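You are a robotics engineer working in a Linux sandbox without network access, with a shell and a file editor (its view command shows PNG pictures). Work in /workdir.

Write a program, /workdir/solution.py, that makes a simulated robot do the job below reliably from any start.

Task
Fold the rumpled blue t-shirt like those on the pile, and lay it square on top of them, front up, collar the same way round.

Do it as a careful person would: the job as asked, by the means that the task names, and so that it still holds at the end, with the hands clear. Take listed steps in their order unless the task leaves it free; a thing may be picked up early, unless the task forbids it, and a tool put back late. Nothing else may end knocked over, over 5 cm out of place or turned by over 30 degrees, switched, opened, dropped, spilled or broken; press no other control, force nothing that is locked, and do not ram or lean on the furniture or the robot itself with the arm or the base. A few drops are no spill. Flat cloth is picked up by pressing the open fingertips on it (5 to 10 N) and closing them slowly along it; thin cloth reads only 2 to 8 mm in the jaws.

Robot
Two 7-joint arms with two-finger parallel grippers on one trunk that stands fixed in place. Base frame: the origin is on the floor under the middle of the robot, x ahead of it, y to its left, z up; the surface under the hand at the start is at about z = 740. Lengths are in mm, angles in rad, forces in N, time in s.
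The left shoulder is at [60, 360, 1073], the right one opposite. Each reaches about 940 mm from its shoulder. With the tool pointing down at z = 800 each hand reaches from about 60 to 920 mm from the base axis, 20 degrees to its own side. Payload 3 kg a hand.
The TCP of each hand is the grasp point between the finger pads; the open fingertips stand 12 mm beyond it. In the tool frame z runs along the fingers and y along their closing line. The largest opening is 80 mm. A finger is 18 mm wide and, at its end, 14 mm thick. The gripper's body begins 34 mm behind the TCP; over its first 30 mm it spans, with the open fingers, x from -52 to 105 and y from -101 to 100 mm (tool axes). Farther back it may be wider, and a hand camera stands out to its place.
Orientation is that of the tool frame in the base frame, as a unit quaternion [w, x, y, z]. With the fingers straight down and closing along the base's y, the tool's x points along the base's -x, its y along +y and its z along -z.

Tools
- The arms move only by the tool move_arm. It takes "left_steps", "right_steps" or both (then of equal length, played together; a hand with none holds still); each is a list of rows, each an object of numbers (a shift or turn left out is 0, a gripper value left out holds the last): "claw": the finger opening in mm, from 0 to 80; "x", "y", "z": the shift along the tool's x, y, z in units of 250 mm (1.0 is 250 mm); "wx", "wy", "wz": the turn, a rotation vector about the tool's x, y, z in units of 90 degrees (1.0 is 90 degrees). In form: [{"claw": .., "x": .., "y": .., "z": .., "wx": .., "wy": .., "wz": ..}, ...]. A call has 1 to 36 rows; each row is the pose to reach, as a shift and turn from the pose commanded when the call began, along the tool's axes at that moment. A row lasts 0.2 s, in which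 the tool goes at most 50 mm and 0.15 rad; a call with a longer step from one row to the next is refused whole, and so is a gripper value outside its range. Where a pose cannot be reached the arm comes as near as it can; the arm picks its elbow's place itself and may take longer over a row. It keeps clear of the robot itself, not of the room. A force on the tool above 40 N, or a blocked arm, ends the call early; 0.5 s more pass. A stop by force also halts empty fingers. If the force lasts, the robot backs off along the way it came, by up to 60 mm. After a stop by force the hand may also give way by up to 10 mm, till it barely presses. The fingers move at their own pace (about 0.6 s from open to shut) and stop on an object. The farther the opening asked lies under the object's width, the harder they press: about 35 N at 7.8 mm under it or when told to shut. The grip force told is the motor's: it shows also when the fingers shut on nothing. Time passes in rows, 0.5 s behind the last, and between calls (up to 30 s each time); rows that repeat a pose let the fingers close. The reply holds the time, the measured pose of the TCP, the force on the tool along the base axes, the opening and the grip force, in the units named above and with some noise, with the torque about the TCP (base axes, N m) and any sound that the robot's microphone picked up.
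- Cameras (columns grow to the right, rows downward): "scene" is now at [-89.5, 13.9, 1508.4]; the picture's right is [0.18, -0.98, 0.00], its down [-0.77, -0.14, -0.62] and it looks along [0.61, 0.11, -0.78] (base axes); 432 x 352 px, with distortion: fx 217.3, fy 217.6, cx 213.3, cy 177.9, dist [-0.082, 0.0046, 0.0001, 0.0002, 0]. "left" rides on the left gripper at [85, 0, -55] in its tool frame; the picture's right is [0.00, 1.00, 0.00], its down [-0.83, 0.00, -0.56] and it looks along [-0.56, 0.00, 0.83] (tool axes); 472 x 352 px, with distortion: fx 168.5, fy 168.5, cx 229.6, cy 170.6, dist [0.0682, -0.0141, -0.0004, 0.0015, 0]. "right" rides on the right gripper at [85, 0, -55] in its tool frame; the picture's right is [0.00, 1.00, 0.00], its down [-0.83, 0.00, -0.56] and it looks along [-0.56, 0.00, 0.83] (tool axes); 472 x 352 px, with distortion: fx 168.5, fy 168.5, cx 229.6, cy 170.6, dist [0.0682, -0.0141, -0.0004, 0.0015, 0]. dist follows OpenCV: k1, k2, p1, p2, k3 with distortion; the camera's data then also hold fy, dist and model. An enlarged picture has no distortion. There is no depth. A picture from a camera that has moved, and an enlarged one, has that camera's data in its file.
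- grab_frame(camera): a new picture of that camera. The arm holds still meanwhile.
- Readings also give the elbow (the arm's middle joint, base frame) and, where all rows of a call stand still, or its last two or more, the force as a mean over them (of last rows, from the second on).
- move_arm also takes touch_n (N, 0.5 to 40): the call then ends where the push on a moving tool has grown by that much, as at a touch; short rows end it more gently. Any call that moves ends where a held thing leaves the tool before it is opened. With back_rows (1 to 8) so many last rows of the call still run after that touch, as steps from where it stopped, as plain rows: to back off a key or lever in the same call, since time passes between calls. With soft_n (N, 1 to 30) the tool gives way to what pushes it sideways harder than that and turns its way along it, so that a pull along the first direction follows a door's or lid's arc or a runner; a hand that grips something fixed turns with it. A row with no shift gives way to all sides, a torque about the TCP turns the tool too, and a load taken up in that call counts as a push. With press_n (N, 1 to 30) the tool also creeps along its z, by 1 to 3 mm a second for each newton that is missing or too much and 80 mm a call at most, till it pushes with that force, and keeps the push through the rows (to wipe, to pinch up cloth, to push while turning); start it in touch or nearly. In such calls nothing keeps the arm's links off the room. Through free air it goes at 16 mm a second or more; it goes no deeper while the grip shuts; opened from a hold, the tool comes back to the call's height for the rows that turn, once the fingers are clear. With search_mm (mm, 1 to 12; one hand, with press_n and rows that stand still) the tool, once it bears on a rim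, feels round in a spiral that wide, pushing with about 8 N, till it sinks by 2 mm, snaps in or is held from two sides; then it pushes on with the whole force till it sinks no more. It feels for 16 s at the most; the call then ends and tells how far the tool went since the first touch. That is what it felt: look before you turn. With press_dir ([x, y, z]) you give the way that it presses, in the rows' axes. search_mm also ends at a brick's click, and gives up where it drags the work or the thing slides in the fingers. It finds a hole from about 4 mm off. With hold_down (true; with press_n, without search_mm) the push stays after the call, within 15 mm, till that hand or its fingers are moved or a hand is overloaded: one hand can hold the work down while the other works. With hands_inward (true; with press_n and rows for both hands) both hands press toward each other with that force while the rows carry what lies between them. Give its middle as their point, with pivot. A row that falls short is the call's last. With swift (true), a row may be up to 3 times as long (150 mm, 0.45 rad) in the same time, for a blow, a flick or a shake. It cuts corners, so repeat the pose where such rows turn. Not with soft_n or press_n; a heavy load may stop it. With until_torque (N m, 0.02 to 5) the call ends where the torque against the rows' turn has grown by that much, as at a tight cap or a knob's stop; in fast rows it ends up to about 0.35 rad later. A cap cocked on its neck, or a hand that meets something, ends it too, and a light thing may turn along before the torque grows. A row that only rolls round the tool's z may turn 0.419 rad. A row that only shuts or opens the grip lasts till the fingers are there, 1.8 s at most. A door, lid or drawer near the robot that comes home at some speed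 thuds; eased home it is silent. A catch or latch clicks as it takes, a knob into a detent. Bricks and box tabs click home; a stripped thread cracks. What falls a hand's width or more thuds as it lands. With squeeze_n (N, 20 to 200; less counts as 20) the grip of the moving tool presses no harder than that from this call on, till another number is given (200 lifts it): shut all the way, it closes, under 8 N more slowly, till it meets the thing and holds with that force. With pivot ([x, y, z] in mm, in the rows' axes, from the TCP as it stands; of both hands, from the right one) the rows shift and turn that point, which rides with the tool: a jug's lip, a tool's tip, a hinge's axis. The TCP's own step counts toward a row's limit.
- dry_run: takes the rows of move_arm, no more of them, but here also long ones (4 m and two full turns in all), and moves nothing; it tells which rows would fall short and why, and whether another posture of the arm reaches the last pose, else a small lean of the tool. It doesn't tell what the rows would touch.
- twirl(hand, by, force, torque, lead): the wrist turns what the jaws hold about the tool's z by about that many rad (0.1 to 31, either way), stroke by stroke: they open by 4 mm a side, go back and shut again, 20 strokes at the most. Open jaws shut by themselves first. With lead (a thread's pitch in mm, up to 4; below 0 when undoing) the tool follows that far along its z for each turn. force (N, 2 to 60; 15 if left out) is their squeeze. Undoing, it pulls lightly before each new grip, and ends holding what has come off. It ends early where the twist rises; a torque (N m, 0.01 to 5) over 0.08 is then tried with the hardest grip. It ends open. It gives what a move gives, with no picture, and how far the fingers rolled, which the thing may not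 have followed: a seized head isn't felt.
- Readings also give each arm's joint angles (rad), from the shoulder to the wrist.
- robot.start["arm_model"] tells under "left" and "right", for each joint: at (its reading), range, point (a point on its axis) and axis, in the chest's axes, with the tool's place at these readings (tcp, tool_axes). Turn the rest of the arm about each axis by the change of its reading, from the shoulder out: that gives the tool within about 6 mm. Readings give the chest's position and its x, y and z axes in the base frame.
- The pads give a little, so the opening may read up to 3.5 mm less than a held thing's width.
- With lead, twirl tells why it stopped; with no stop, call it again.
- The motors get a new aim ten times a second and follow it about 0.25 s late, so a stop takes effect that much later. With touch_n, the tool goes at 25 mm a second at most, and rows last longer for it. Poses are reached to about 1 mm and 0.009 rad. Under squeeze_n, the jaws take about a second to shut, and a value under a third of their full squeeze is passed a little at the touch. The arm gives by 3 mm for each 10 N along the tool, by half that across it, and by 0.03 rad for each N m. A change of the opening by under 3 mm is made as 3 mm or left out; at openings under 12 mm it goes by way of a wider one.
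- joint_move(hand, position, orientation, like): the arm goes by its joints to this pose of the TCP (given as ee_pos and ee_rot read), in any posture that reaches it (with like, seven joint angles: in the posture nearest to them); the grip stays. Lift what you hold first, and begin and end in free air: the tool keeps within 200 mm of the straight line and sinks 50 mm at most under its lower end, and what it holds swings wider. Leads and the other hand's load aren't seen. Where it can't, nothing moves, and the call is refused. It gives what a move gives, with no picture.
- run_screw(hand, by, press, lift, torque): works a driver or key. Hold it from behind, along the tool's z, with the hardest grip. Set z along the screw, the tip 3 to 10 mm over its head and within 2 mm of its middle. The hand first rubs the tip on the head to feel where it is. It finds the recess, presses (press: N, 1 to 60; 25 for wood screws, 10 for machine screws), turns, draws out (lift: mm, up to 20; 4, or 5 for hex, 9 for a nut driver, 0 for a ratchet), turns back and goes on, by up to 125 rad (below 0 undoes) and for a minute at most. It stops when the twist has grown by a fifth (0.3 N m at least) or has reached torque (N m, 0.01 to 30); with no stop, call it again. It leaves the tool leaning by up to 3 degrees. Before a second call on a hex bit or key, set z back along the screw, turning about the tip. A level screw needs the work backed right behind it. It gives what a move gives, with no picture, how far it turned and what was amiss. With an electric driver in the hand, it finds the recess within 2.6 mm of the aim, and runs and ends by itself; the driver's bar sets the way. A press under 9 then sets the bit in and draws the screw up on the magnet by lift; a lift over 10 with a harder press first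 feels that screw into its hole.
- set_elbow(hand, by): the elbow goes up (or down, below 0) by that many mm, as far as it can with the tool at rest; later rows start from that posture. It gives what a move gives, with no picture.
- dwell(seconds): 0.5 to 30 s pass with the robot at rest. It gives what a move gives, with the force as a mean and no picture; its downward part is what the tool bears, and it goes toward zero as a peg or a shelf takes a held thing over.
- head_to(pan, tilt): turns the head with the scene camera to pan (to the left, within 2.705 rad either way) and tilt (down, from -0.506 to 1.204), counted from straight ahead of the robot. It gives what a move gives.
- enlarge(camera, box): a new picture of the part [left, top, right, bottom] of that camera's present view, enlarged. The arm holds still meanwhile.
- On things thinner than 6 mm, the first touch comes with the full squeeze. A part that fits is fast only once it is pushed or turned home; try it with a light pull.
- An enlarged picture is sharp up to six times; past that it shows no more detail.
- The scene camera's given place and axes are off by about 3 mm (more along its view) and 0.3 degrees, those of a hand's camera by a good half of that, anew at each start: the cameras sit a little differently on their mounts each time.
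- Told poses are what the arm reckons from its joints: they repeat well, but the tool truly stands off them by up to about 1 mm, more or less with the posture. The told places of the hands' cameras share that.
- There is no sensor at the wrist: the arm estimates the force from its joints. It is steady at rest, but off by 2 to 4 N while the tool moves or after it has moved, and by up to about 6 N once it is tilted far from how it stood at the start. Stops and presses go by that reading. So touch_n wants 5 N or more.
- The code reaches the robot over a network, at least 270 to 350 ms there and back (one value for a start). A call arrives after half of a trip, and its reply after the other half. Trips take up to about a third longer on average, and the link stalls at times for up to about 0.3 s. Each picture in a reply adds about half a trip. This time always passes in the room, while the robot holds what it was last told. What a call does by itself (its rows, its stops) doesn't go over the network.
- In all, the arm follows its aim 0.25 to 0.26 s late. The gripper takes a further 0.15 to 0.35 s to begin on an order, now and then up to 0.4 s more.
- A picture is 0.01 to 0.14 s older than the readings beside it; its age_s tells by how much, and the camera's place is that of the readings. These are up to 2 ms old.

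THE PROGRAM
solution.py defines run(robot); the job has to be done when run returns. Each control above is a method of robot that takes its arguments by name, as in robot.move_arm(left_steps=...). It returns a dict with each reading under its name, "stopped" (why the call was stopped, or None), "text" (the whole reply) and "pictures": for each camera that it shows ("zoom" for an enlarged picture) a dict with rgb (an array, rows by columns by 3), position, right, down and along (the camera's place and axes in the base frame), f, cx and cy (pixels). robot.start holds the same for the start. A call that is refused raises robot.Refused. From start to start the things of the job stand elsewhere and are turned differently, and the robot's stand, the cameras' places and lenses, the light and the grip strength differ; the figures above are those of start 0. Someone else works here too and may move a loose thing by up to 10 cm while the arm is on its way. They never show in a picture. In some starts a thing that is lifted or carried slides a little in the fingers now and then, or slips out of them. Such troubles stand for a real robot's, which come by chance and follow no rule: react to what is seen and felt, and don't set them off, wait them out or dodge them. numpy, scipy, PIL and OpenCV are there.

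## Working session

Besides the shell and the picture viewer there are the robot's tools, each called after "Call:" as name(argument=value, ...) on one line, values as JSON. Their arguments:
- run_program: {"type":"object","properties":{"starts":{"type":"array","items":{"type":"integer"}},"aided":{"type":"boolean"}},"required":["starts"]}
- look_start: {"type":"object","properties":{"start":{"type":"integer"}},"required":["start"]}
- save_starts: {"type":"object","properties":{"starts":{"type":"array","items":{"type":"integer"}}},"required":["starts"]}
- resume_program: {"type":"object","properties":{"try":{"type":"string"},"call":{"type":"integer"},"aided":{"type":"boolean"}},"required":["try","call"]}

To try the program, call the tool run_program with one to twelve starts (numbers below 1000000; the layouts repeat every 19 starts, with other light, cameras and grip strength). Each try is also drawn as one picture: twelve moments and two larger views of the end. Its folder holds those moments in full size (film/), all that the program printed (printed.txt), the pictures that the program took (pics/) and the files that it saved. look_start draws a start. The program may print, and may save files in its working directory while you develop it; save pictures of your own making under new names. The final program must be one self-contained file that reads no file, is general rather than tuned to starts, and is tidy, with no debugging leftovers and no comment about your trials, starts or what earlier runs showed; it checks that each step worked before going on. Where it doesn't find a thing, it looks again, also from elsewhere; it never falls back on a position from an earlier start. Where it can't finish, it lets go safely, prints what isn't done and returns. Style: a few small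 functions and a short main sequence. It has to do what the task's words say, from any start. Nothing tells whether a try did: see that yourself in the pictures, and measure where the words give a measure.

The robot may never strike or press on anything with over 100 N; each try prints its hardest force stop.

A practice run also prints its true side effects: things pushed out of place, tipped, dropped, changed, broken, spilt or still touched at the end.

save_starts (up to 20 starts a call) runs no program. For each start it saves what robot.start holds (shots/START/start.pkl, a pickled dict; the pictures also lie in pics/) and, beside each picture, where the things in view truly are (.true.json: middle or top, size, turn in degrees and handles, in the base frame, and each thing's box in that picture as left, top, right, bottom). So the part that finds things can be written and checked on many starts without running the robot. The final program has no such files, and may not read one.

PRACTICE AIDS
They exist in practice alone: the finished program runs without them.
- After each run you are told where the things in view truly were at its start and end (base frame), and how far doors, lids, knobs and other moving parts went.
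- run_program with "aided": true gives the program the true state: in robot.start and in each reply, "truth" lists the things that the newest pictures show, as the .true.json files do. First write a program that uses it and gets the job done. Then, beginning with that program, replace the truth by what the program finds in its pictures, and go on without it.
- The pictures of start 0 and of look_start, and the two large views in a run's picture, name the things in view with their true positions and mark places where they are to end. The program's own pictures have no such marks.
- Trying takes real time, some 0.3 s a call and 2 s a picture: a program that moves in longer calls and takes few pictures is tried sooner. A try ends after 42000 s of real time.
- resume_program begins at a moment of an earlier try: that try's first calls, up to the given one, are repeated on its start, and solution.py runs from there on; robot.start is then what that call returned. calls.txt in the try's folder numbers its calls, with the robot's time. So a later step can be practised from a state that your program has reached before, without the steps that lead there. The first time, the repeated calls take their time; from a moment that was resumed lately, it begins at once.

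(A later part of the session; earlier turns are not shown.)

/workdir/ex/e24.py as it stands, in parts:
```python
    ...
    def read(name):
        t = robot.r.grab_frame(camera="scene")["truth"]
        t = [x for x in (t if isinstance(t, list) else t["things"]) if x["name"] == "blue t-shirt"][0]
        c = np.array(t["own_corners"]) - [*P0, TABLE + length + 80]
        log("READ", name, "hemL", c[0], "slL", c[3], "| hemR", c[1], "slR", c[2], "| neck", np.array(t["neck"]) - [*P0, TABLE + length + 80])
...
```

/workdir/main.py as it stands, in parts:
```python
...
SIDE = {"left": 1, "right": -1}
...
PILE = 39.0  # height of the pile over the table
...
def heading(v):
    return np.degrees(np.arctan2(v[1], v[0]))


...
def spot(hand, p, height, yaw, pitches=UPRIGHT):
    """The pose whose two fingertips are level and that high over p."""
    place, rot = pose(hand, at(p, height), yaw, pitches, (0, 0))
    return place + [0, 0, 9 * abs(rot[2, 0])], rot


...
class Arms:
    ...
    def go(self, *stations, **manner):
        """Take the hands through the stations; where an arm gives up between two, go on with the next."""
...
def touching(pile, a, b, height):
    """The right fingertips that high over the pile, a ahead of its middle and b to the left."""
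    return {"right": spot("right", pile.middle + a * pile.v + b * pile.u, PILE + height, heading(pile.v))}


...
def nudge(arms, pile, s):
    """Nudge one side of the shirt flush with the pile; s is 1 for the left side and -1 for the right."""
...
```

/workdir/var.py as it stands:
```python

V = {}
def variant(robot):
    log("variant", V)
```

View /workdir/tmp/sheet.png

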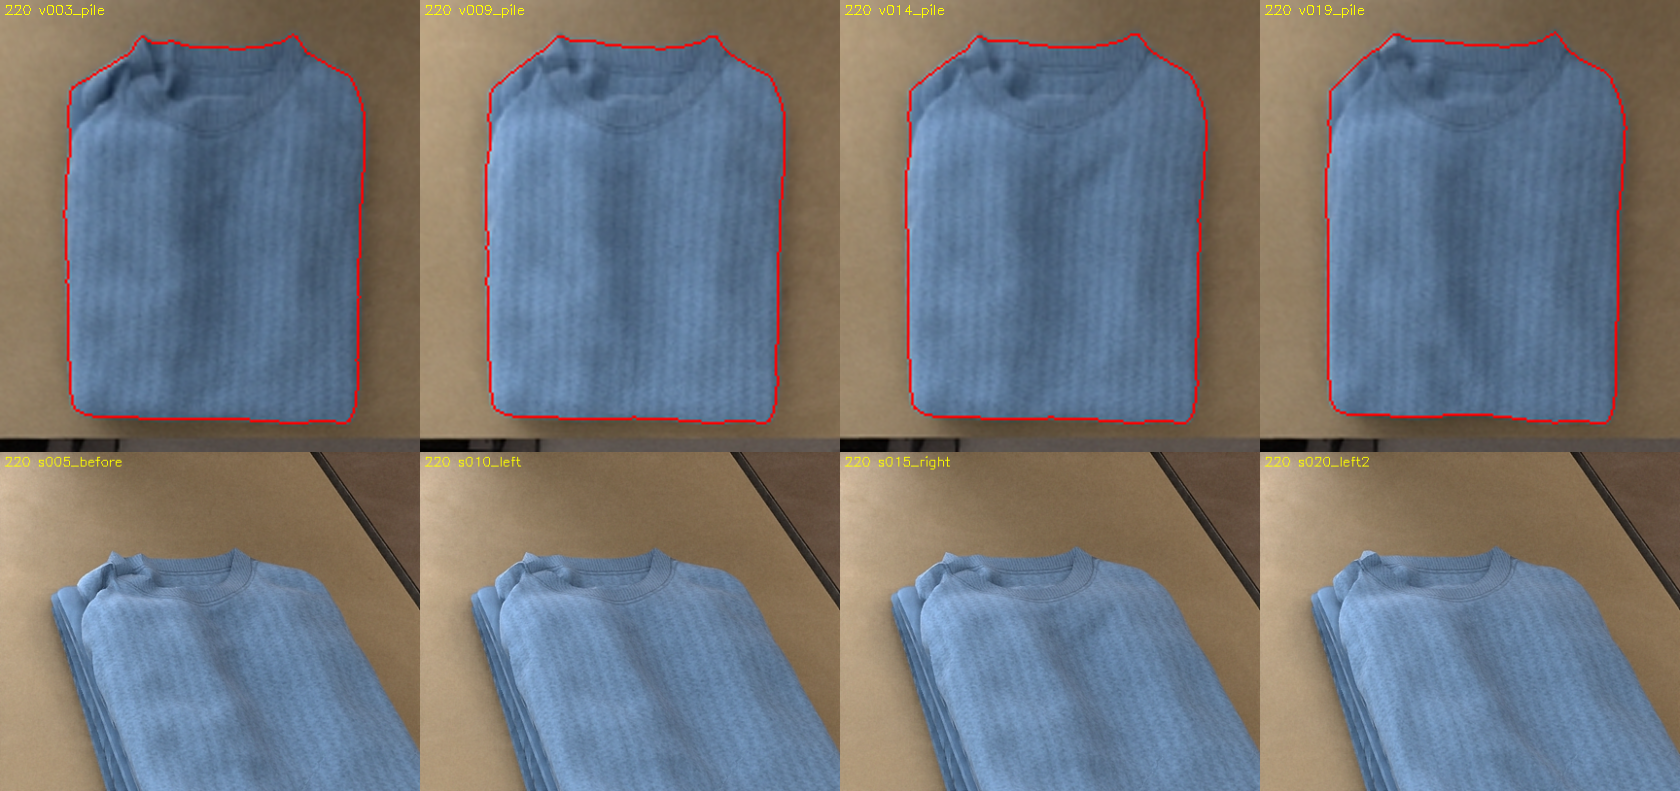

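```bash
cd /workdir && cat main.py
```

```text
"""Folds the rumpled t-shirt like those on the pile and lays it on top of them.

The shirt is shaken out by its hem and laid on its front. The hem and then the two sides are
folded onto its back, and the packet is turned over onto the pile. Lengths in mm, angles in degrees.
"""
from contextlib import suppress
from functools import partial

import cv2
import numpy as np
from scipy import ndimage
from scipy.spatial.transform import Rotation

HANDS = ("left", "right")
SIDE = {"left": 1, "right": -1}
SHOULDER = {"left": np.array([60.0, 360.0, 1073.0]), "right": np.array([60.0, -360.0, 1073.0])}
EASY_POSTURE = [0.25, -0.1, 0.05, 2.0, 0.0, 1.5, 0.3]
DOWN = np.diag([-1.0, 1.0, -1.0])
TABLE = 740.0
PILE = 39.0  # height of the pile over the table
UPRIGHT, LEANING = (-24, 40), (-24, -20)  # pitches allowed to a hand, and to one that reaches under the other arm
TILT = {"left": -16.0, "right": -10.0}  # keeps the two grippers apart while they hold the packet
ROWS = 36
CELL = 2.0
GRID = np.stack(np.meshgrid(np.arange(150, 1150, CELL), np.arange(-800, 800, CELL), indexing="ij"), -1)


class Failed(Exception):
    """A step did not work."""


class Missed(Failed):
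    """A step did not work, but can be tried again."""


class Short(Failed):
    """An arm gave up on its way, with nothing touched."""


def require(condition, otherwise, error=Failed):
    if not condition:
        raise error(otherwise)


def first_along(p, direction, good, otherwise):
    """The first good point within 60 mm on the way from p."""
    found = next(filter(good, (p + d * unit(direction) for d in range(0, 61, 2))), None)
    require(found is not None, otherwise)
    return found


def unit(v):
    return np.asarray(v, float) / np.linalg.norm(v)


def left_of(v):
    return np.array([-v[1], v[0]])


def heading(v):
    return np.degrees(np.arctan2(v[1], v[0]))


def at(p, height):
    return np.array([p[0], p[1], TABLE + height])


# ---------------------------------------------------------------- poses

def tool(yaw, pitch=0.0, roll=0.0):
    """Fingers down and turned by yaw, then swung toward the tool's own x by pitch and its y by roll."""
    swing = Rotation.from_rotvec(np.stack([-np.asarray(roll), pitch, 0 * pitch], -1), degrees=True)
    return Rotation.from_euler("z", yaw, degrees=True).as_matrix() @ DOWN @ swing.as_matrix()


def strain(hand, p, rot):
    """How far the wrist would lie outside its range of distances from the shoulder."""
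    d = p - 207 * rot[..., 2] - SHOULDER[hand]
    along = (d * rot[..., 2]).sum(-1)
    span = np.hypot(np.sqrt((d * d).sum(-1) - along ** 2) - 88, along)
    return np.maximum(0, np.maximum(span - 700, 250 - span))


def pose(hand, p, yaw, pitches=(-70, 70), rolls=(-70, 70), liked=(0, 0)):
    """The pose with the fingertips at p that is within reach and leans most nearly as liked."""
    a, b = np.meshgrid(np.arange(pitches[0], pitches[1] + 1, 2.0), np.arange(rolls[0], rolls[1] + 1, 2.0))
    a, b = a.ravel(), b.ravel()
    rots = tool(yaw, a, b)
    places = p - 12 * rots[..., 2]
    best = np.argmin(strain(hand, places, rots) + 0.1 * np.hypot(a - liked[0], b - liked[1]))
    return places[best], rots[best]


def spot(hand, p, height, yaw, pitches=UPRIGHT):
    """The pose whose two fingertips are level and that high over p."""
    place, rot = pose(hand, at(p, height), yaw, pitches, (0, 0))
    return place + [0, 0, 9 * abs(rot[2, 0])], rot


def view_pose(p, height=460):
    """The pose that puts a hand's camera over p."""
    rot = tool(0, 15.0, 0.0)
    return at(p, height) - rot @ [85, 0, -55], rot


def eased(track):
    """The track averaged over a second, about one swing of the hanging packet, which it then leaves still."""
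    padded = track[:1] * 4 + track + track[-1:] * 4
    parts = [zip(*padded[i:i + 5]) for i in range(len(track) + 4)]
    return [(np.mean(places, 0), Rotation.from_matrix(np.array(rots)).mean().as_matrix()) for places, rots in parts]


class Arms:
    """The two arms, moved by poses (place, axes) in the base frame."""

    def __init__(self, robot):
        self.robot, self.state = robot, robot.start

    def now(self, hand):
        w, x, y, z = self.state[hand + "_ee_rot"]
        return np.array(self.state[hand + "_ee_pos"]), Rotation.from_quat([x, y, z, w]).as_matrix()

    def gap(self, station):
        return max(np.linalg.norm(self.now(h)[0] - p) for h, (p, _) in station.items())

    def rows(self, hand, track, claws):
        p0, r0 = self.now(hand)
        rows = []
        for (p, rot), claw in zip(track, claws):
            step = [*(r0.T @ (p - p0) / 250), *(Rotation.from_matrix(r0.T @ rot).as_rotvec() / (np.pi / 2))]
            rows.append(dict(zip(("x", "y", "z", "wx", "wy", "wz"), map(float, step))))
            if claw is not None:
                rows[-1]["claw"] = float(claw)
        return rows

    def play(self, tracks, claws=(None,) * ROWS, **options):
        """One call: each hand follows its track, a pose for each row."""
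        self.state = self.robot.move_arm(**{h + "_steps": self.rows(h, t, claws) for h, t in tracks.items()}, **options)
        miss, stop = self.gap({h: t[-1] for h, t in tracks.items()}), self.state["stopped"]
        require(miss < 25, stop or "a hand fell %.0f mm short of its place" % miss, Failed if stop else Short)

    def go(self, *stations, **manner):
        """Take the hands through the stations; where an arm gives up between two, go on with the next."""
        try:
            self.sweep(stations, **manner)
        except Short:
            log("MISSED short", self.state["text"].split("out of reach")[-1][:120])  #D
            if len(stations) == 1:
                raise
            self.go(*stations[1 + np.argmin(list(map(self.gap, stations[:-1]))):], **manner)

    def sweep(self, stations, claw=None, step=45.0, rest=0, ease=False):
        """Join the stations, each a pose for every hand that is to move, by rows and play them."""
        tracks = {h: [self.now(h)] for h in stations[0]}
        for station in stations:
            legs = {h: (*tracks[h][-1], p, Rotation.from_matrix(tracks[h][-1][1].T @ rot).as_rotvec())
                    for h, (p, rot) in station.items()}
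            n = 1 + int(max(max(np.linalg.norm(p - p0) / step, np.linalg.norm(w) / 0.135) for p0, _, p, w in legs.values()))
            for h, (p0, r0, p, w) in legs.items():
                tracks[h] += [(p0 + (p - p0) * k, r0 @ Rotation.from_rotvec(w * k).as_matrix()) for k in np.arange(1, n + 1) / n]
        tracks = {h: (eased(t) if ease else t)[1:] + t[-1:] * rest for h, t in tracks.items()}
        for i in range(0, max(map(len, tracks.values())), ROWS):
            self.play({h: t[i:i + ROWS] for h, t in tracks.items()}, [claw] * ROWS)

    def shifted(self, hands, by):
        return {h: (self.now(h)[0] + by, self.now(h)[1]) for h in hands}

    def claw(self, hands, openings, **options):
        self.play({h: [self.now(h)] * len(openings) for h in hands}, openings, **options)

    def holds(self, hand, least=1.2):
        return least <= self.state[hand + "_opening"] < 15

    def check_hold(self, error, least=1.2):
        for h in HANDS:
            require(self.holds(h, least), "the %s hand does not hold the cloth" % h, error)

    def relax(self, hand):
        """Untwist the arm with the hand where it is or, if it stays twisted there, a little farther ahead."""
        for ahead in (0, 45):
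            if np.abs(np.subtract(self.state[hand + "_joint angles"], EASY_POSTURE))[[0, 2, 4]].max() > 0.6:
                with suppress(self.robot.Refused):
                    self.state = self.robot.joint_move(hand=hand, position=(self.now(hand)[0] + [ahead, 0, 0]).tolist(),
                                                       orientation=list(self.state[hand + "_ee_rot"]), like=EASY_POSTURE)

    def picture(self, camera):
        return self.robot.grab_frame(camera=camera)["pictures"][camera]


# ---------------------------------------------------------------- pictures

def project(pic, points):
    d = points - pic["position"]
    depth = np.maximum(d @ pic["along"], 1.0)
    x, y = d @ pic["right"] / depth, d @ pic["down"] / depth
    k1, k2, p1, p2, k3 = pic.get("dist", np.zeros(5))
    r2 = np.minimum(x * x + y * y, 4.0)
    bend = 1 + k1 * r2 + k2 * r2 ** 2 + k3 * r2 ** 3
    x, y = x * bend + 2 * p1 * x * y + p2 * (r2 + 2 * x * x), y * bend + p1 * (r2 + 2 * y * y) + 2 * p2 * x * y
    return pic["f"] * x + pic["cx"], pic.get("fy", pic["f"]) * y + pic["cy"]


def from_above(pic, height):
    """The picture redrawn on GRID for things that high over the table; black where it shows nothing."""
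    u, v = project(pic, np.dstack([GRID, np.full(GRID.shape[:2], TABLE + height)]))
    return cv2.remap(pic["rgb"], u.astype(np.float32), v.astype(np.float32), cv2.INTER_LINEAR)


def blue_and_wood(view):
    """Masks of the blue cloth and of the wooden top, by a split of the colours that follows the light."""
    rgb = cv2.GaussianBlur(view.astype(np.float32), (0, 0), 0.8)
    tint = (rgb[..., 2] - rgb[..., 0]) / (rgb[..., 2] + rgb[..., 0] + 20)
    lit = tint[rgb.sum(-1) > 150]
    blue, wood = np.percentile(lit, 97), np.percentile(lit, 10)
    share = (tint - wood) / (blue - wood)
    core = ndimage.binary_opening(share > np.where(rgb[..., 2] > 240, 0.5, 0.75), iterations=3)
    return ndimage.binary_dilation(core, iterations=4, mask=share > 0.5), (share < 0.25) & view.any(-1)


def patches(mask, least=15000):
    """The connected parts of a mask, each as an array of points, the largest first."""
    labels, _ = ndimage.label(ndimage.binary_fill_holes(mask))
    sizes = np.bincount(labels.ravel())[1:] * CELL ** 2
    return [GRID[labels == i + 1] for i in np.argsort(-sizes) if sizes[i] >= least]


def patch_at(mask, p):
    """The patch nearest to p, or None."""
    return min(patches(mask), key=lambda points: np.linalg.norm(points - p, axis=1).min(), default=None)


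def tip(points, direction):
    """The point of a patch that lies farthest in this direction."""
    reach = points @ unit(direction)
    return points[reach > reach.max() - 3].mean(0)


class Box:
    """The rectangle round a patch; its axis v points away from the robot and u to the left."""

    def __init__(self, points):
        corners = cv2.boxPoints(cv2.minAreaRect(points.astype(np.float32))).astype(float)
        self.v = unit(max((corners[i] - corners[i - 1] for i in range(4)), key=lambda e: unit(e)[0]))
        self.u, self.middle = left_of(self.v), corners.mean(0)
        self.length, self.width = np.ptp(points @ self.v), np.ptp(points @ self.u)

    def covers(self, points, margin):
        d = points - self.middle
        return (abs(d @ self.v) < self.length / 2 + margin) & (abs(d @ self.u) < self.width / 2 + margin)


def far_edge(points):
    """Ends and outward normal of the straight edge of a patch that lies away from the robot."""
    v = np.array([1.0, 0.0])
    for _ in range(2):
        along, across = points @ v, points @ left_of(v)
        lo, hi = np.percentile(across[along > along.max() - 60], [0.5, 99.5])
        places = np.linspace(lo + 25, hi - 25, 15)
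        slope, offset = np.polyfit(places, [along[abs(across - a) < 4].max(initial=along.min()) for a in places], 1)
        ends = {h: a * left_of(v) + (offset + slope * a) * v for h, a in (("left", hi), ("right", lo))}
        v = -left_of(unit(ends["left"] - ends["right"]))
    return ends, v


def collar(points, v):
    """The middle between the two tips of the collar, at the end of the patch opposite to v."""
    end = points[points @ v < (points @ v).min() + 45]
    across = (end - end.mean(0)) @ left_of(v)
    return np.mean([tip(end[abs(across - 60 * s) < 37], -v + 0.12 * s * left_of(v)) for s in (1, -1)], axis=0)


class Scene:
    """What was last seen: the shirt's patch, the pile's box and the x of the table's near edge."""

    def __init__(self, arms):
        self.arms, self.shirt, self.centre, self.pile, self.edge = arms, None, None, None, None

    def overview(self):
        """Find everything with the scene camera; the head is turned other ways until both things show."""
        self.arms.go({h: view_pose(np.array([500, SIDE[h] * 250])) for h in HANDS})
        for turn in (None, (0, 0.9), (-0.4, 0.9), (0.4, 0.9), (0, 0.65)):
            if turn:
                self.arms.state = self.arms.robot.head_to(pan=turn[0], tilt=turn[1])
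            blue, wood = blue_and_wood(from_above(self.arms.picture("scene"), 10))
            found, tops = patches(blue), patches(ndimage.binary_opening(wood, iterations=4))
            boxes = [box for box in map(Box, found[1:]) if 300 < box.length < 460 and 230 < box.width < 370]
            if boxes and tops:
                self.shirt, self.pile, top = found[0], boxes[0], tops[0]
                self.centre = np.array([self.shirt[:, 0].min() + 150, self.shirt[:, 1].mean()])
                top = top[abs(top[:, 1] - self.centre[1]) < 200]
                self.edge = np.median([top[top[:, 1] == y, 0].min() for y in np.unique(top[:, 1])])
                log("overview", turn, self.centre, self.pile.middle, self.pile.length, self.pile.width, self.edge)  #D
                return
        raise Failed("the shirt and the pile are not both to be seen")

    def survey(self):
        """See the shirt closely, each half with the hand above it; follow it if it lies elsewhere."""
        for height in (460, 460, 520):
            self.arms.go({h: view_pose(self.centre + [0, SIDE[h] * 200], height) for h in HANDS}, rest=1)
            for h in HANDS:
                self.arms.relax(h)
            views = [from_above(self.arms.picture(h), 10) for h in HANDS]
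            mask = np.where(GRID[..., 1] > self.centre[1], *[blue_and_wood(view)[0] for view in views])
            self.view = np.where((GRID[..., 1] > self.centre[1])[..., None], *views); self.mask = mask  #D
            self.shirt = patch_at(mask & ~self.pile.covers(GRID, 8), self.centre)
            if self.shirt is not None:
                centre = np.array([self.shirt[:, 0].min() + 160, self.shirt[:, 1].mean()])
                if (abs(centre - self.centre) < (45, 90)).all():
                    return
                log("RECENTRE", self.centre, centre)  #D
                self.centre = centre
        raise Failed("the shirt is not to be found on the table")

    def look_at_pile(self, height):
        """The box round the pile and what lies on it, seen from straight above."""
        for aside in ([-20, 0], [-60, 60]):
            self.arms.go({"right": view_pose(self.pile.middle + aside)}, rest=1)
            view = from_above(self.arms.picture("right"), height)  #D
            draw("pile", view, blue_and_wood(view)[0])  #D
            found = patch_at(blue_and_wood(view)[0], self.pile.middle)  #D
            #R found = patch_at(blue_and_wood(from_above(self.arms.picture("right"), height))[0], self.pile.middle)
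            if found is not None:
                return Box(found)
< truncated lines 325-369 >
...rot[:, 1] - 12 * rot[:, 2], rot
        return station

    pitch = {h: min(np.arange(TILT[h], -19, -2), key=lambda a: strain(h, *closing(8, 8, dict.fromkeys(HANDS, a))[h]))
             for h in HANDS}
    arms.go(closing(120, 62, pitch), claw=62, rest=1)
    scene.check_unmoved(pins)
    arms.go(closing(55, 62, pitch), closing(13, 62, pitch), step=25)
    openings = [62] * 5 + [56, 50, 44, 37, 31, 25, 19, 12, 6, 0, 0, 0]
    arms.play({h: [closing(13, max(o, 8), pitch)[h] for o in openings] for h in HANDS}, openings, press_n=9)
    if max(arms.state[h + "_opening"] for h in HANDS) > 12:
        arms.claw(HANDS, [0] * 3)
    lift_off(arms)
    arms.check_hold(Missed, 5.5)


def wipe_off(arms, stations):
    """Open, wipe the held edge flat and back out of it; shutting the fingers then tells if cloth came along."""
    for opening in (44, 60, 76):
        arms.claw(HANDS, [opening - 20] * 2)
        arms.go(*stations[1:-1], claw=opening, step=12)
        arms.go(stations[-1])
        arms.claw(HANDS, [0])
        if not any(map(arms.holds, HANDS)):
            return
        log("MISSED hooked")  #D
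        arms.go(stations[0], step=25)
    raise Failed("the cloth clings to the fingers")


def let_go(arms, scene):
    """Open the fingers, draw them out of the cloth, raise each hand on its own side and look at the shirt."""
    arms.claw(HANDS, [35] * 2)
    arms.go({h: (arms.now(h)[0] - 60 * arms.now(h)[1][:, 2], arms.now(h)[1]) for h in HANDS}, step=30)
    arms.go({h: pose(h, at((arms.now(h)[0][0], scene.centre[1] + SIDE[h] * 200), 200), 0) for h in HANDS})
    scene.survey()


# ---------------------------------------------------------------- the steps

def spread_and_fold_hem(arms, scene, extra):
    """Hang the shirt by its hem, lay it out on its front with the collar near, and fold the hem back."""
    edge, pile = scene.edge, scene.pile
    corners = {h: tip(scene.shirt, (-1, SIDE[h])) for h in HANDS}
    draw("start", scene.view, scene.mask, corners.values())  #D
    u = unit(corners["left"] - corners["right"])
    v, hem = -left_of(u), (corners["left"] + corners["right"]) / 2
    log("hem", np.linalg.norm(corners["left"] - corners["right"]), heading(v))  #D
    grips = {h: (corners[h] + (11 + extra) * unit(v - SIDE[h] * u), heading(v) + SIDE[h] * 45, UPRIGHT) for h in HANDS}
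    pinch(arms, scene, grips, 40, 3)
    lane = max(pile.middle[1] + pile.width / 2 + 330, 70)

    def held(x, z, y=lane):
        return {h: pose(h, at((x, y + SIDE[h] * 225), z), SIDE[h] * 45, (-60, 60), (-60, 60)) for h in HANDS}

    arms.go(arms.shifted(HANDS, [20, 0, 40]))
    arms.check_hold(Missed)
    arms.go(held(hem[0] + 150, 290, (hem[1] + lane) / 2), held(hem[0] + 120, 680), held(edge - 60, 680), rest=2, ease=True)
    scene.centre = np.array([edge + 200, lane])
    arms.check_hold(Failed)
    arms.go(held(edge - 60, 560), held(edge + 285, 408), held(edge + 530, 250))
    arms.check_hold(Failed)
    blue = blue_and_wood(from_above(arms.picture("scene"), 3))[0]
    laid = patch_at(blue & (GRID[..., 0] > edge - 10) & (abs(GRID[..., 1] - lane) < 120), (edge + 120, lane))
    require(laid is not None, "the collar is not to be seen on the table")
    neck = laid[:, 0].min()
    log("edge", edge, "neck", neck - edge, "lane", lane)  #D
    arms.go(held(edge + 420, 258), held(neck + 256, 168), held(neck + 138, 48), held(neck + 122, 13), step=35)
    scene.centre = np.array([neck + 170, lane])
    let_go(arms, scene)
    ends, v = far_edge(scene.shirt)
    length, width = np.ptp(scene.shirt @ v), np.linalg.norm(ends["left"] - ends["right"])
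    require(abs(length - pile.length) < 50 and width > 1.3 * pile.width, "the shirt does not lie flat with its hem folded")


def lay_corner(arms, hand, inward):
    """Wipe the corner that stands between the open fingers over onto the shirt, and back out of it."""
    *wipe, clear = [arms.shifted([hand], [*(x * inward), z]) for x, z in ((55, -2), (45, 10), (35, 30), (35, 100))]
    arms.go(*wipe, step=12)
    arms.go(clear)


def draw_in(arms, scene, side, line):
    """Where the far end of a folded side lies outside its line, stroke the flap inward."""
    ends, v = far_edge(scene.shirt)
    out = SIDE[side] * left_of(v)
    excess = (ends[side] - line) @ out
    log("excess", side, excess)  #D
    if 8 < excess < 70:
        start = ends[side] - 30 * out - 65 * v
        over, *stroke, clear = [{side: spot(side, start - x * out, z, heading(-out))}
                                for x, z in ((0, 90), (0, 11), (1.5 * excess, 11), (1.5 * excess, 90))]
        arms.go(over, claw=60)
        arms.go(*stroke, step=15)
        arms.go(clear)
        scene.survey()


def fold_side(arms, scene, extra, side):
    """Fold one side and its sleeve onto the shirt's back."""
    shirt = scene.shirt
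    ends, v = far_edge(shirt)
    s, other = SIDE[side], HANDS[side == "left"]
    out = s * left_of(v)
    line = collar(shirt, v) + 141 * out
    log(side, "length", np.ptp(shirt @ v), "v", heading(v), "neck", collar(shirt, v), "ends", np.array([(ends[h] - collar(shirt, v)) @ left_of(v) for h in HANDS]), "out", np.array([((shirt - collar(shirt, v)) @ left_of(v) * k).max() for k in (1, -1)]))  #D
    sleeve = tip(shirt, out - 0.3 * v)

    def free(p):
        return not scene.pile.covers(p, 38) and strain(other, *spot(other, p, 3, heading(v) + s * 50, LEANING)) < 12

    cuff = first_along(sleeve - (14 + extra) * unit(out - 0.7 * v), -out - 0.4 * v, free, "the sleeve is out of reach")
    grips = {side: (ends[side] - (10 + extra) * out - 18 * v, 0, UPRIGHT), other: (cuff, s * 50, LEANING)}
    log("cuff", np.linalg.norm(cuff - sleeve))  #D
    draw("side", scene.view, scene.mask, [g[0] for g in grips.values()] + [sleeve], [(line - 400 * v, line + 400 * v)])  #D

    def swung(angle):
        station = {}
        for h, (p, yaw, pitches) in grips.items():
            radius, part = (p - line) @ out, angle / np.pi
            place = p - out * (radius - (radius - (35 if h == side else 16) * part) * np.cos(angle)) - 7 * part * v
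            height = 3 + min(0.8 * radius, 120) * np.sin(angle) + 18 * part
            duck = 0.17 * max(height - 25, 0) if h == other else 0
            station[h] = spot(h, place, height, heading(v) + yaw * np.cos(angle), np.subtract(pitches, duck))
        return station

    aside = spot(other, np.array([sleeve[0], line[1] - s * 200]), 200, heading(v) + s * 50, LEANING)
    arms.go({side: spot(side, grips[side][0], 150, heading(v)), other: aside})
    pinch(arms, scene, {h: (p, heading(v) + yaw, pitches) for h, (p, yaw, pitches) in grips.items()}, 42, 6)
    if V.get("miss") and not extra: raise Missed("test")  #D
    arms.go(*map(swung, np.linspace(0, np.pi, 9)[1:]))
    arms.check_hold(Failed)
    arms.claw(HANDS, [35] * 2)
    lay_corner(arms, side, -out)
    let_go(arms, scene)
    draw_in(arms, scene, side, line)
    require(((scene.shirt - line) @ out).max() < 45, "the %s side still sticks out" % side)


def packet_held(half, p, height, v, lean=0, rolls=(-70, 70), slant=0):
    """Both hands on the packet's folded end, half its span to either side of p and facing v.

    A slant spares the left arm some reach: the hands stand more to the left and the packet hangs askew toward p.
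    """
    cos, sin = np.cos(np.radians(slant)), np.sin(np.radians(slant))
    u = cos * left_of(v) - sin * v
    return {h: pose(h, at(p + ((height - PILE) * sin + SIDE[h] * half * cos) * u, height - SIDE[h] * half * sin),
                    heading(v) + slant - SIDE[h] * 90, (-70, TILT[h]), rolls, (TILT[h], SIDE[h] * lean)) for h in HANDS}


def lift_packet(arms, held, grip, v, length):
    """Raise the packet, then trail its collar end toward the robot, which takes the curl out of it."""
    def hanging(x, lift):
        return held(np.array([x, grip[1]]), length + lift, v, 20)

    rise = [held(grip - x * v, z, v, lean) for x, z, lean in ((15, 70, -20), (110, 250, -10), (70, length + 70, 0))]
    arms.go(*rise, hanging(750, 60), hanging(750, 10), step=42, ease=True)
    arms.go(hanging(660, -50), hanging(590, -50), hanging(580, 90), step=35)
    arms.check_hold(Failed)


def lay_down(arms, held, far, near, v, hang, slant):
    """Bring the hanging packet over the pile's far edge, lay it down toward the near one and let go."""
    over = [held(far - x * v, hang + z, v, 20, slant=slant) for x, z in ((70, 48), (0, 20))]
    arms.go(arms.shifted(HANDS, [100, 0, 0]), *over, step=42, rest=1, ease=True)
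    arms.check_hold(Failed)
    snap(arms, "hover", far[0] - 100, far[0] + 60, far[1] - 200, far[1] + 200, 400)  #D
    shares = (0.05, 0.05), (0.19, 0.17), (0.5, 0.455), (0.715, 0.67), (0.875, 0.895), (0.935, 0.99), (1, 1)
    path = [partial(held, far + (near - far) * x, hang - (hang - PILE - 22) * z, v, slant=slant * (1 - x)) for x, z in shares]
    arms.go(*[station(lean=20) for station in path[:3]], *[station(rolls=(0, 0)) for station in path[3:]], step=25)
    arms.check_hold(Failed)
    wipe = [held(near - x * v, PILE + z, v, 0, (0, 0)) for x, z in ((0, 22), (6, 21), (60, 21), (48, 32), (36, 50))]
    wipe_off(arms, wipe + [held(near - 30 * v, PILE + 75, v, -10)])
    arms.go(held(near + 50 * v, PILE + 150, v), held(near + 130 * v, 340, v), claw=50)


def stack(arms, scene, extra):
    """Take the packet by its folded end and turn it over onto the pile."""
    shirt = scene.shirt
    ends, v = far_edge(shirt)
    draw("package", scene.view, scene.mask, ends.values()); b = Box(shirt); log("package", b.length, b.width, np.linalg.norm(ends["left"] - ends["right"]), "edges", [[round(s * (s * (shirt - collar(shirt, v)) @ left_of(v))[abs((shirt - collar(shirt, v)) @ v - a) < 4].max()) for a in (70, 130, 200, 270, 330)] for s in (1, -1)])  #D
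    pile = scene.pile = scene.look_at_pile(28)
    log("pile", scene.pile.middle, heading(scene.pile.v), scene.pile.length, scene.pile.width)  #D
    pins = {h: ends[h] - SIDE[h] * 37 * left_of(v) - (43 + extra) * v for h in HANDS}
    grip = (pins["left"] + pins["right"]) / 2
    held = partial(packet_held, np.linalg.norm(pins["left"] - grip) + 3)
    length, skew = np.array([v, left_of(v)]) @ (grip - collar(shirt, v))
    require(abs(skew) < 35, "the collar is not in the middle of the packet")
    hang = PILE + length + 20
    far, near = pile.middle + 176 * pile.v + (skew - 2) * pile.u, pile.middle - (126 - 3 * extra) * pile.v
    slants = [a for a in range(13) if strain("left", *held(far, hang, pile.v, slant=a)["left"]) < 16]
    require(slants, "the pile is out of reach")
    clamp(arms, scene, pins, v)
    log("length", length, "skew", -skew, "slant", slants[0], "far", far - pile.middle)  #D
    lift_packet(arms, held, grip, v, length)
    lay_down(arms, held, far - 1.5 * slants[0] * pile.v, near, pile.v, hang, slants[0])
    arms.go({"left": view_pose(np.array([450, 250])), "right": view_pose(pile.middle)})
    require(overhang(pile, scene.look_at_pile(45)) < 60, "the shirt did not come to lie on the pile")


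def overhang(pile, whole):
    """How far the outline of the pile with the shirt on it passes that of the pile before."""
    d = whole.middle - pile.middle
    log("done", d, whole.length, whole.width)  #D
    return max(abs(d @ pile.v) + (whole.length - pile.length) / 2, abs(d @ pile.u) + (whole.width - pile.width) / 2)


def touching(pile, a, b, height):
    """The right fingertips that high over the pile, a ahead of its middle and b to the left."""
    return {"right": spot("right", pile.middle + a * pile.v + b * pile.u, PILE + height, heading(pile.v))}


def smooth(arms, pile):
    """Stroke the folded end flat, then pat down the wave behind it and the bulges over the sleeves."""
    for b in (0, 88, -88):
        over, *stroke = [touching(pile, a, b, z) for a, z in ((-135, 62), (-141, 24), (-178, 15), (-180, 15), (-180, 62))]
        arms.go(over, over, claw=33)
        arms.go(*stroke, step=15)
    wave = [(-118, -88), (-118, 0), (-118, 88)]
    for a, b in wave + [(a, 82) for a in range(-70, 120, 45)] + [(a, -82) for a in range(110, -80, -45)]:
        over, close, down = [touching(pile, a, b, z) for z in (57, 20, 12)]
        arms.go(over, over, close, down, down, over, step=48)


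def nudge(arms, pile, s):
    """Nudge one side of the shirt flush with the pile; s is 1 for the left side and -1 for the right."""
    def beside(a, gap, height=1):
        place = pile.middle + s * (a * pile.v + (pile.width / 2 + 9 + gap) * pile.u)
        return {"right": spot("right", place, PILE + height, heading(pile.v) + 90, (8 * s, 40))}

    arms.go(beside(-120, 45, 110), claw=26)
    arms.go(*[beside(a, gap) for a in (-120, -40, 40, 120) for gap in (45, 20, 0, 0, 45)], beside(120, 45, 110))


def neaten(arms, scene, extra):
    """Make the stacked shirt smooth and square, and see that it does not stand over the pile."""
    pile = scene.pile
    smooth(arms, pile)
    for s in SIDE.values():
        nudge(arms, pile, s)
    over = overhang(pile, scene.look_at_pile(45))
    snap(arms, "done", pile.middle[0] - 220, pile.middle[0] + 220, pile.middle[1] - 180, pile.middle[1] + 180, 60)  #D
    relief(arms, pile, "relief_c")  #D
    require(over < 30, "the shirt stands %.0f mm over the pile's edge" % over)


def attempt(step, arms, scene):
    """Do a step; after a miss it looks anew and takes a little more cloth."""
    for extra in (0, 4, 8):
        try:
            return step(arms, scene, extra)
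        except Missed as miss:
            log("MISSED", miss)  #D
            reason = miss
            let_go(arms, scene)
    raise reason


def give_up(arms, scene):
    """Set down on the table whatever is held, then open and raise the hands."""
    holding = [h for h in HANDS if arms.holds(h)]
    with suppress(Failed, arms.robot.Refused):
        if holding and min(arms.now(h)[0][2] for h in holding) > TABLE + 100:
            for height in (450, 40):
                arms.go({h: pose(h, at(scene.centre + [100, SIDE[h] * 160], height), 0) for h in HANDS})
    with suppress(Failed, arms.robot.Refused):
        arms.claw(HANDS, [35] * 2)
        arms.go({h: (arms.now(h)[0] + [0, 0, max(TABLE + 200 - arms.now(h)[0][2], 0)], arms.now(h)[1]) for h in HANDS})


def run(robot):
    arms = Arms(robot)
    scene = Scene(arms)
    variant(robot)  #D
    to_do = [("lay the shirt out and fold its hem", spread_and_fold_hem),
             ("fold its left side", partial(fold_side, side="left")),
             ("fold its right side", partial(fold_side, side="right")),
             ("lay it on the pile", stack),
             ("make it smooth and square", neaten)]
    try:
        scene.overview()
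        scene.survey()
        while to_do:
            attempt(to_do[0][1], arms, scene)
            to_do.pop(0)
        print("The shirt lies folded on the pile.")
    except (Failed, robot.Refused) as reason:
        log(_tb.format_exc())  #D
        give_up(arms, scene)
        print("Not done: %s. Stopped because %s." % ("; ".join(name for name, _ in to_do), reason))
```

```bash
cd /workdir && cat ex/e78.py && cat fin.py && cat mk.sh && ls
```

```text
def shoulder(arms, pile, s, path, yaw=40):
    over, *stroke = [{"right": spot("right", pile.middle + a * pile.v + s * b * pile.u, PILE + z, heading(pile.v) + s * yaw)} for a, b, z in path]
    arms.go(over, over, claw=26)
    arms.go(*stroke, step=15)

def run(robot):
    arms = Arms(robot); scene = Scene(arms)
    arms.state = robot.dwell(seconds=0.5)
    p = arms.now("right")[0]
    pile = scene.pile = box_of((468.6, -483.8), (359, 284)); v = pile.v
    def P(n):
        overhang(pile, scene.look_at_pile(45))
        snap(arms, n, pile.middle[0] - 20, pile.middle[0] + 220, pile.middle[1] - 180, pile.middle[1] + 180, 60)
    P("before")
    shoulder(arms, pile, 1, ((95, 70, 62), (98, 72, 20), (135, 105, 11), (150, 120, 9), (150, 120, 62))); P("left")
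    shoulder(arms, pile, -1, ((95, 70, 62), (98, 72, 20), (135, 105, 11), (150, 120, 9), (150, 120, 62))); P("right")
    shoulder(arms, pile, 1, ((95, 70, 62), (98, 72, 14), (135, 105, 7), (150, 120, 6), (150, 120, 62))); P("left2")
import re
out=[]
for l in open('/workdir/main.py').read().split('\n'):
    if l.rstrip().endswith('#D'): continue
    out.append(l.replace('#R ',''))
open('/workdir/solution.py','w').write('\n'.join(out))
#!/bin/bash
cd /workdir; cat main.py var.py $1 dev.py > solution.py; python3 -m py_compile solution.py
__pycache__
both.sh
both2.sh
both3.sh
both4.sh
cmp.sh
core.py
dev.py
ex
fin.py
kin.py
lib.py
main.py
mk.sh
mkp.sh
pics
relief.py
runs
sh.py
sheet.py
shots
show.sh
solution.py
start0
steps.py
sum.py
surveys.py
t1.py
t2.py
tmp
tr.sh
var.py
```

```bash
cd /workdir && sed -n 320,375p main.py
```

```text
            found = patch_at(blue_and_wood(view)[0], self.pile.middle)  #D
            #R found = patch_at(blue_and_wood(from_above(self.arms.picture("right"), height))[0], self.pile.middle)
            if found is not None:
                return Box(found)
        raise Failed("the pile is not to be seen")

    def check_unmoved(self, places):
        """With the hands over their places, see that the shirt still lies there as surveyed."""
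        known = np.zeros(GRID.shape[:2], bool)
        known[tuple(np.round((self.shirt - GRID[0, 0]) / CELL).astype(int).T)] = True
        inside, outside = ndimage.binary_erosion(known, iterations=8), ~ndimage.binary_dilation(known, iterations=10)
        for h, p in places.items():
            blue, wood = blue_and_wood(from_above(self.arms.picture(h), 8))
            near = (np.linalg.norm(GRID - p, axis=-1) < 90) & ~self.pile.covers(GRID, 30)
            log("wrong", h, (near & inside & wood).sum() * 4, (near & outside & blue).sum() * 4)  #D
            require((near & (inside & wood | outside & blue)).sum() * CELL ** 2 < 900, "the shirt has moved", Missed)


# ---------------------------------------------------------------- handling cloth

def lift_off(arms):
    """Ease the fingertips straight up off the table."""
    for _ in range(3):
        arms.play({h: [arms.shifted([h], [0, 0, z])[h] for z in (1, 3, 6, 12)] for h in HANDS})
        if not arms.state["stopped"]:
            return


def pinch(arms, scene, grips, opening, thick):
    """Press the open fingertips on the cloth and shut them; grips holds (place, yaw, pitches) by hand."""
    above = [{h: spot(h, p, z, yaw, pitches) for h, (p, yaw, pitches) in grips.items()} for z in (110, 50, thick + 3)]
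    arms.go(above[0], claw=opening, rest=1)
    scene.check_unmoved({h: grip[0] for h, grip in grips.items()})
    arms.go(*above[1:], step=25)
    arms.claw(HANDS, [opening] * 9 + [0, 0], press_n=8.5)
    if arms.state["stopped"]:
        arms.claw(HANDS, [0] * 3)
    lift_off(arms)
    arms.check_hold(Missed)


def clamp(arms, scene, pins, v):
    """Take all layers of an edge: one finger pins the cloth, the other comes along the table against v."""
    def closing(height, opening, pitch):
        station = {}
        for h in HANDS:
            roll = min(np.degrees(np.arcsin(8 / (opening + 14))), 18)
            rot = tool(heading(v) - SIDE[h] * 90, pitch[h], -SIDE[h] * roll)
            station[h] = at(pins[h], height) + SIDE[h] * opening / 2 * rot[:, 1] - 12 * rot[:, 2], rot
        return station

    pitch = {h: min(np.arange(TILT[h], -19, -2), key=lambda a: strain(h, *closing(8, 8, dict.fromkeys(HANDS, a))[h]))
             for h in HANDS}
    arms.go(closing(120, 62, pitch), claw=62, rest=1)
    scene.check_unmoved(pins)
    arms.go(closing(55, 62, pitch), closing(13, 62, pitch), step=25)
```

```bash
cd /workdir && python3 - <<'E'
s=open('main.py').read()
s=s.replace("pile.middle + 176 * pile.v","pile.middle + 179 * pile.v").replace("(126 - 3 * extra)","(123 - 3 * extra)")
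s=s.replace("(35 if h == side else 16)","(43 if h == side else 16)")
old=s[s.index("def touching("):s.index("def nudge(")]
new='''def touching(pile, a, b, height, turn=0):
    """The right fingertips that high over the pile, a ahead of its middle and b to the left."""
    return {"right": spot("right", pile.middle + a * pile.v + b * pile.u, PILE + height, heading(pile.v) + turn)}


def smooth(arms, pile):
    """Stroke the folded end and the shoulders flat, and pat down the wave and the bulges between them."""
    for b in (0, 88, -88):
        over, *stroke = [touching(pile, a, b, z) for a, z in ((-135, 62), (-141, 24), (-178, 15), (-180, 15), (-180, 62))]
        arms.go(over, over, claw=33)
        arms.go(*stroke, step=15)
    wave = [(-118, -88), (-118, 0), (-118, 88)]
    for a, b in wave + [(a, 82) for a in range(-70, 120, 45)] + [(a, -82) for a in range(110, -80, -45)]:
        over, close, down = [touching(pile, a, b, z) for z in (57, 20, 12)]
        arms.go(over, over, close, down, down, over, step=48)
    shoulder = (95, 70, 62), (98, 72, 20), (135, 105, 11), (150, 120, 9), (150, 120, 62)
    for s in SIDE.values():
        over, *stroke = [touching(pile, a, s * b, z, s * 40) for a, b, z in shoulder]
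        arms.go(over, over, claw=26)
        arms.go(*stroke, step=15)


'''
s=s.replace(old,new)
open('main.py','w').write(s)
E
python3 fin.py && python3 -m py_compile solution.py && grep -n "log(\|draw(\|snap(\|V\.\|#D\|#R" solution.py; wc solution.py; cp solution.py ex/final_080.py; cp main.py ex/main_080.py; python3 -m pyflakes solution.py 2>/dev/null
```

```text
  635  4184 30133 solution.py
```

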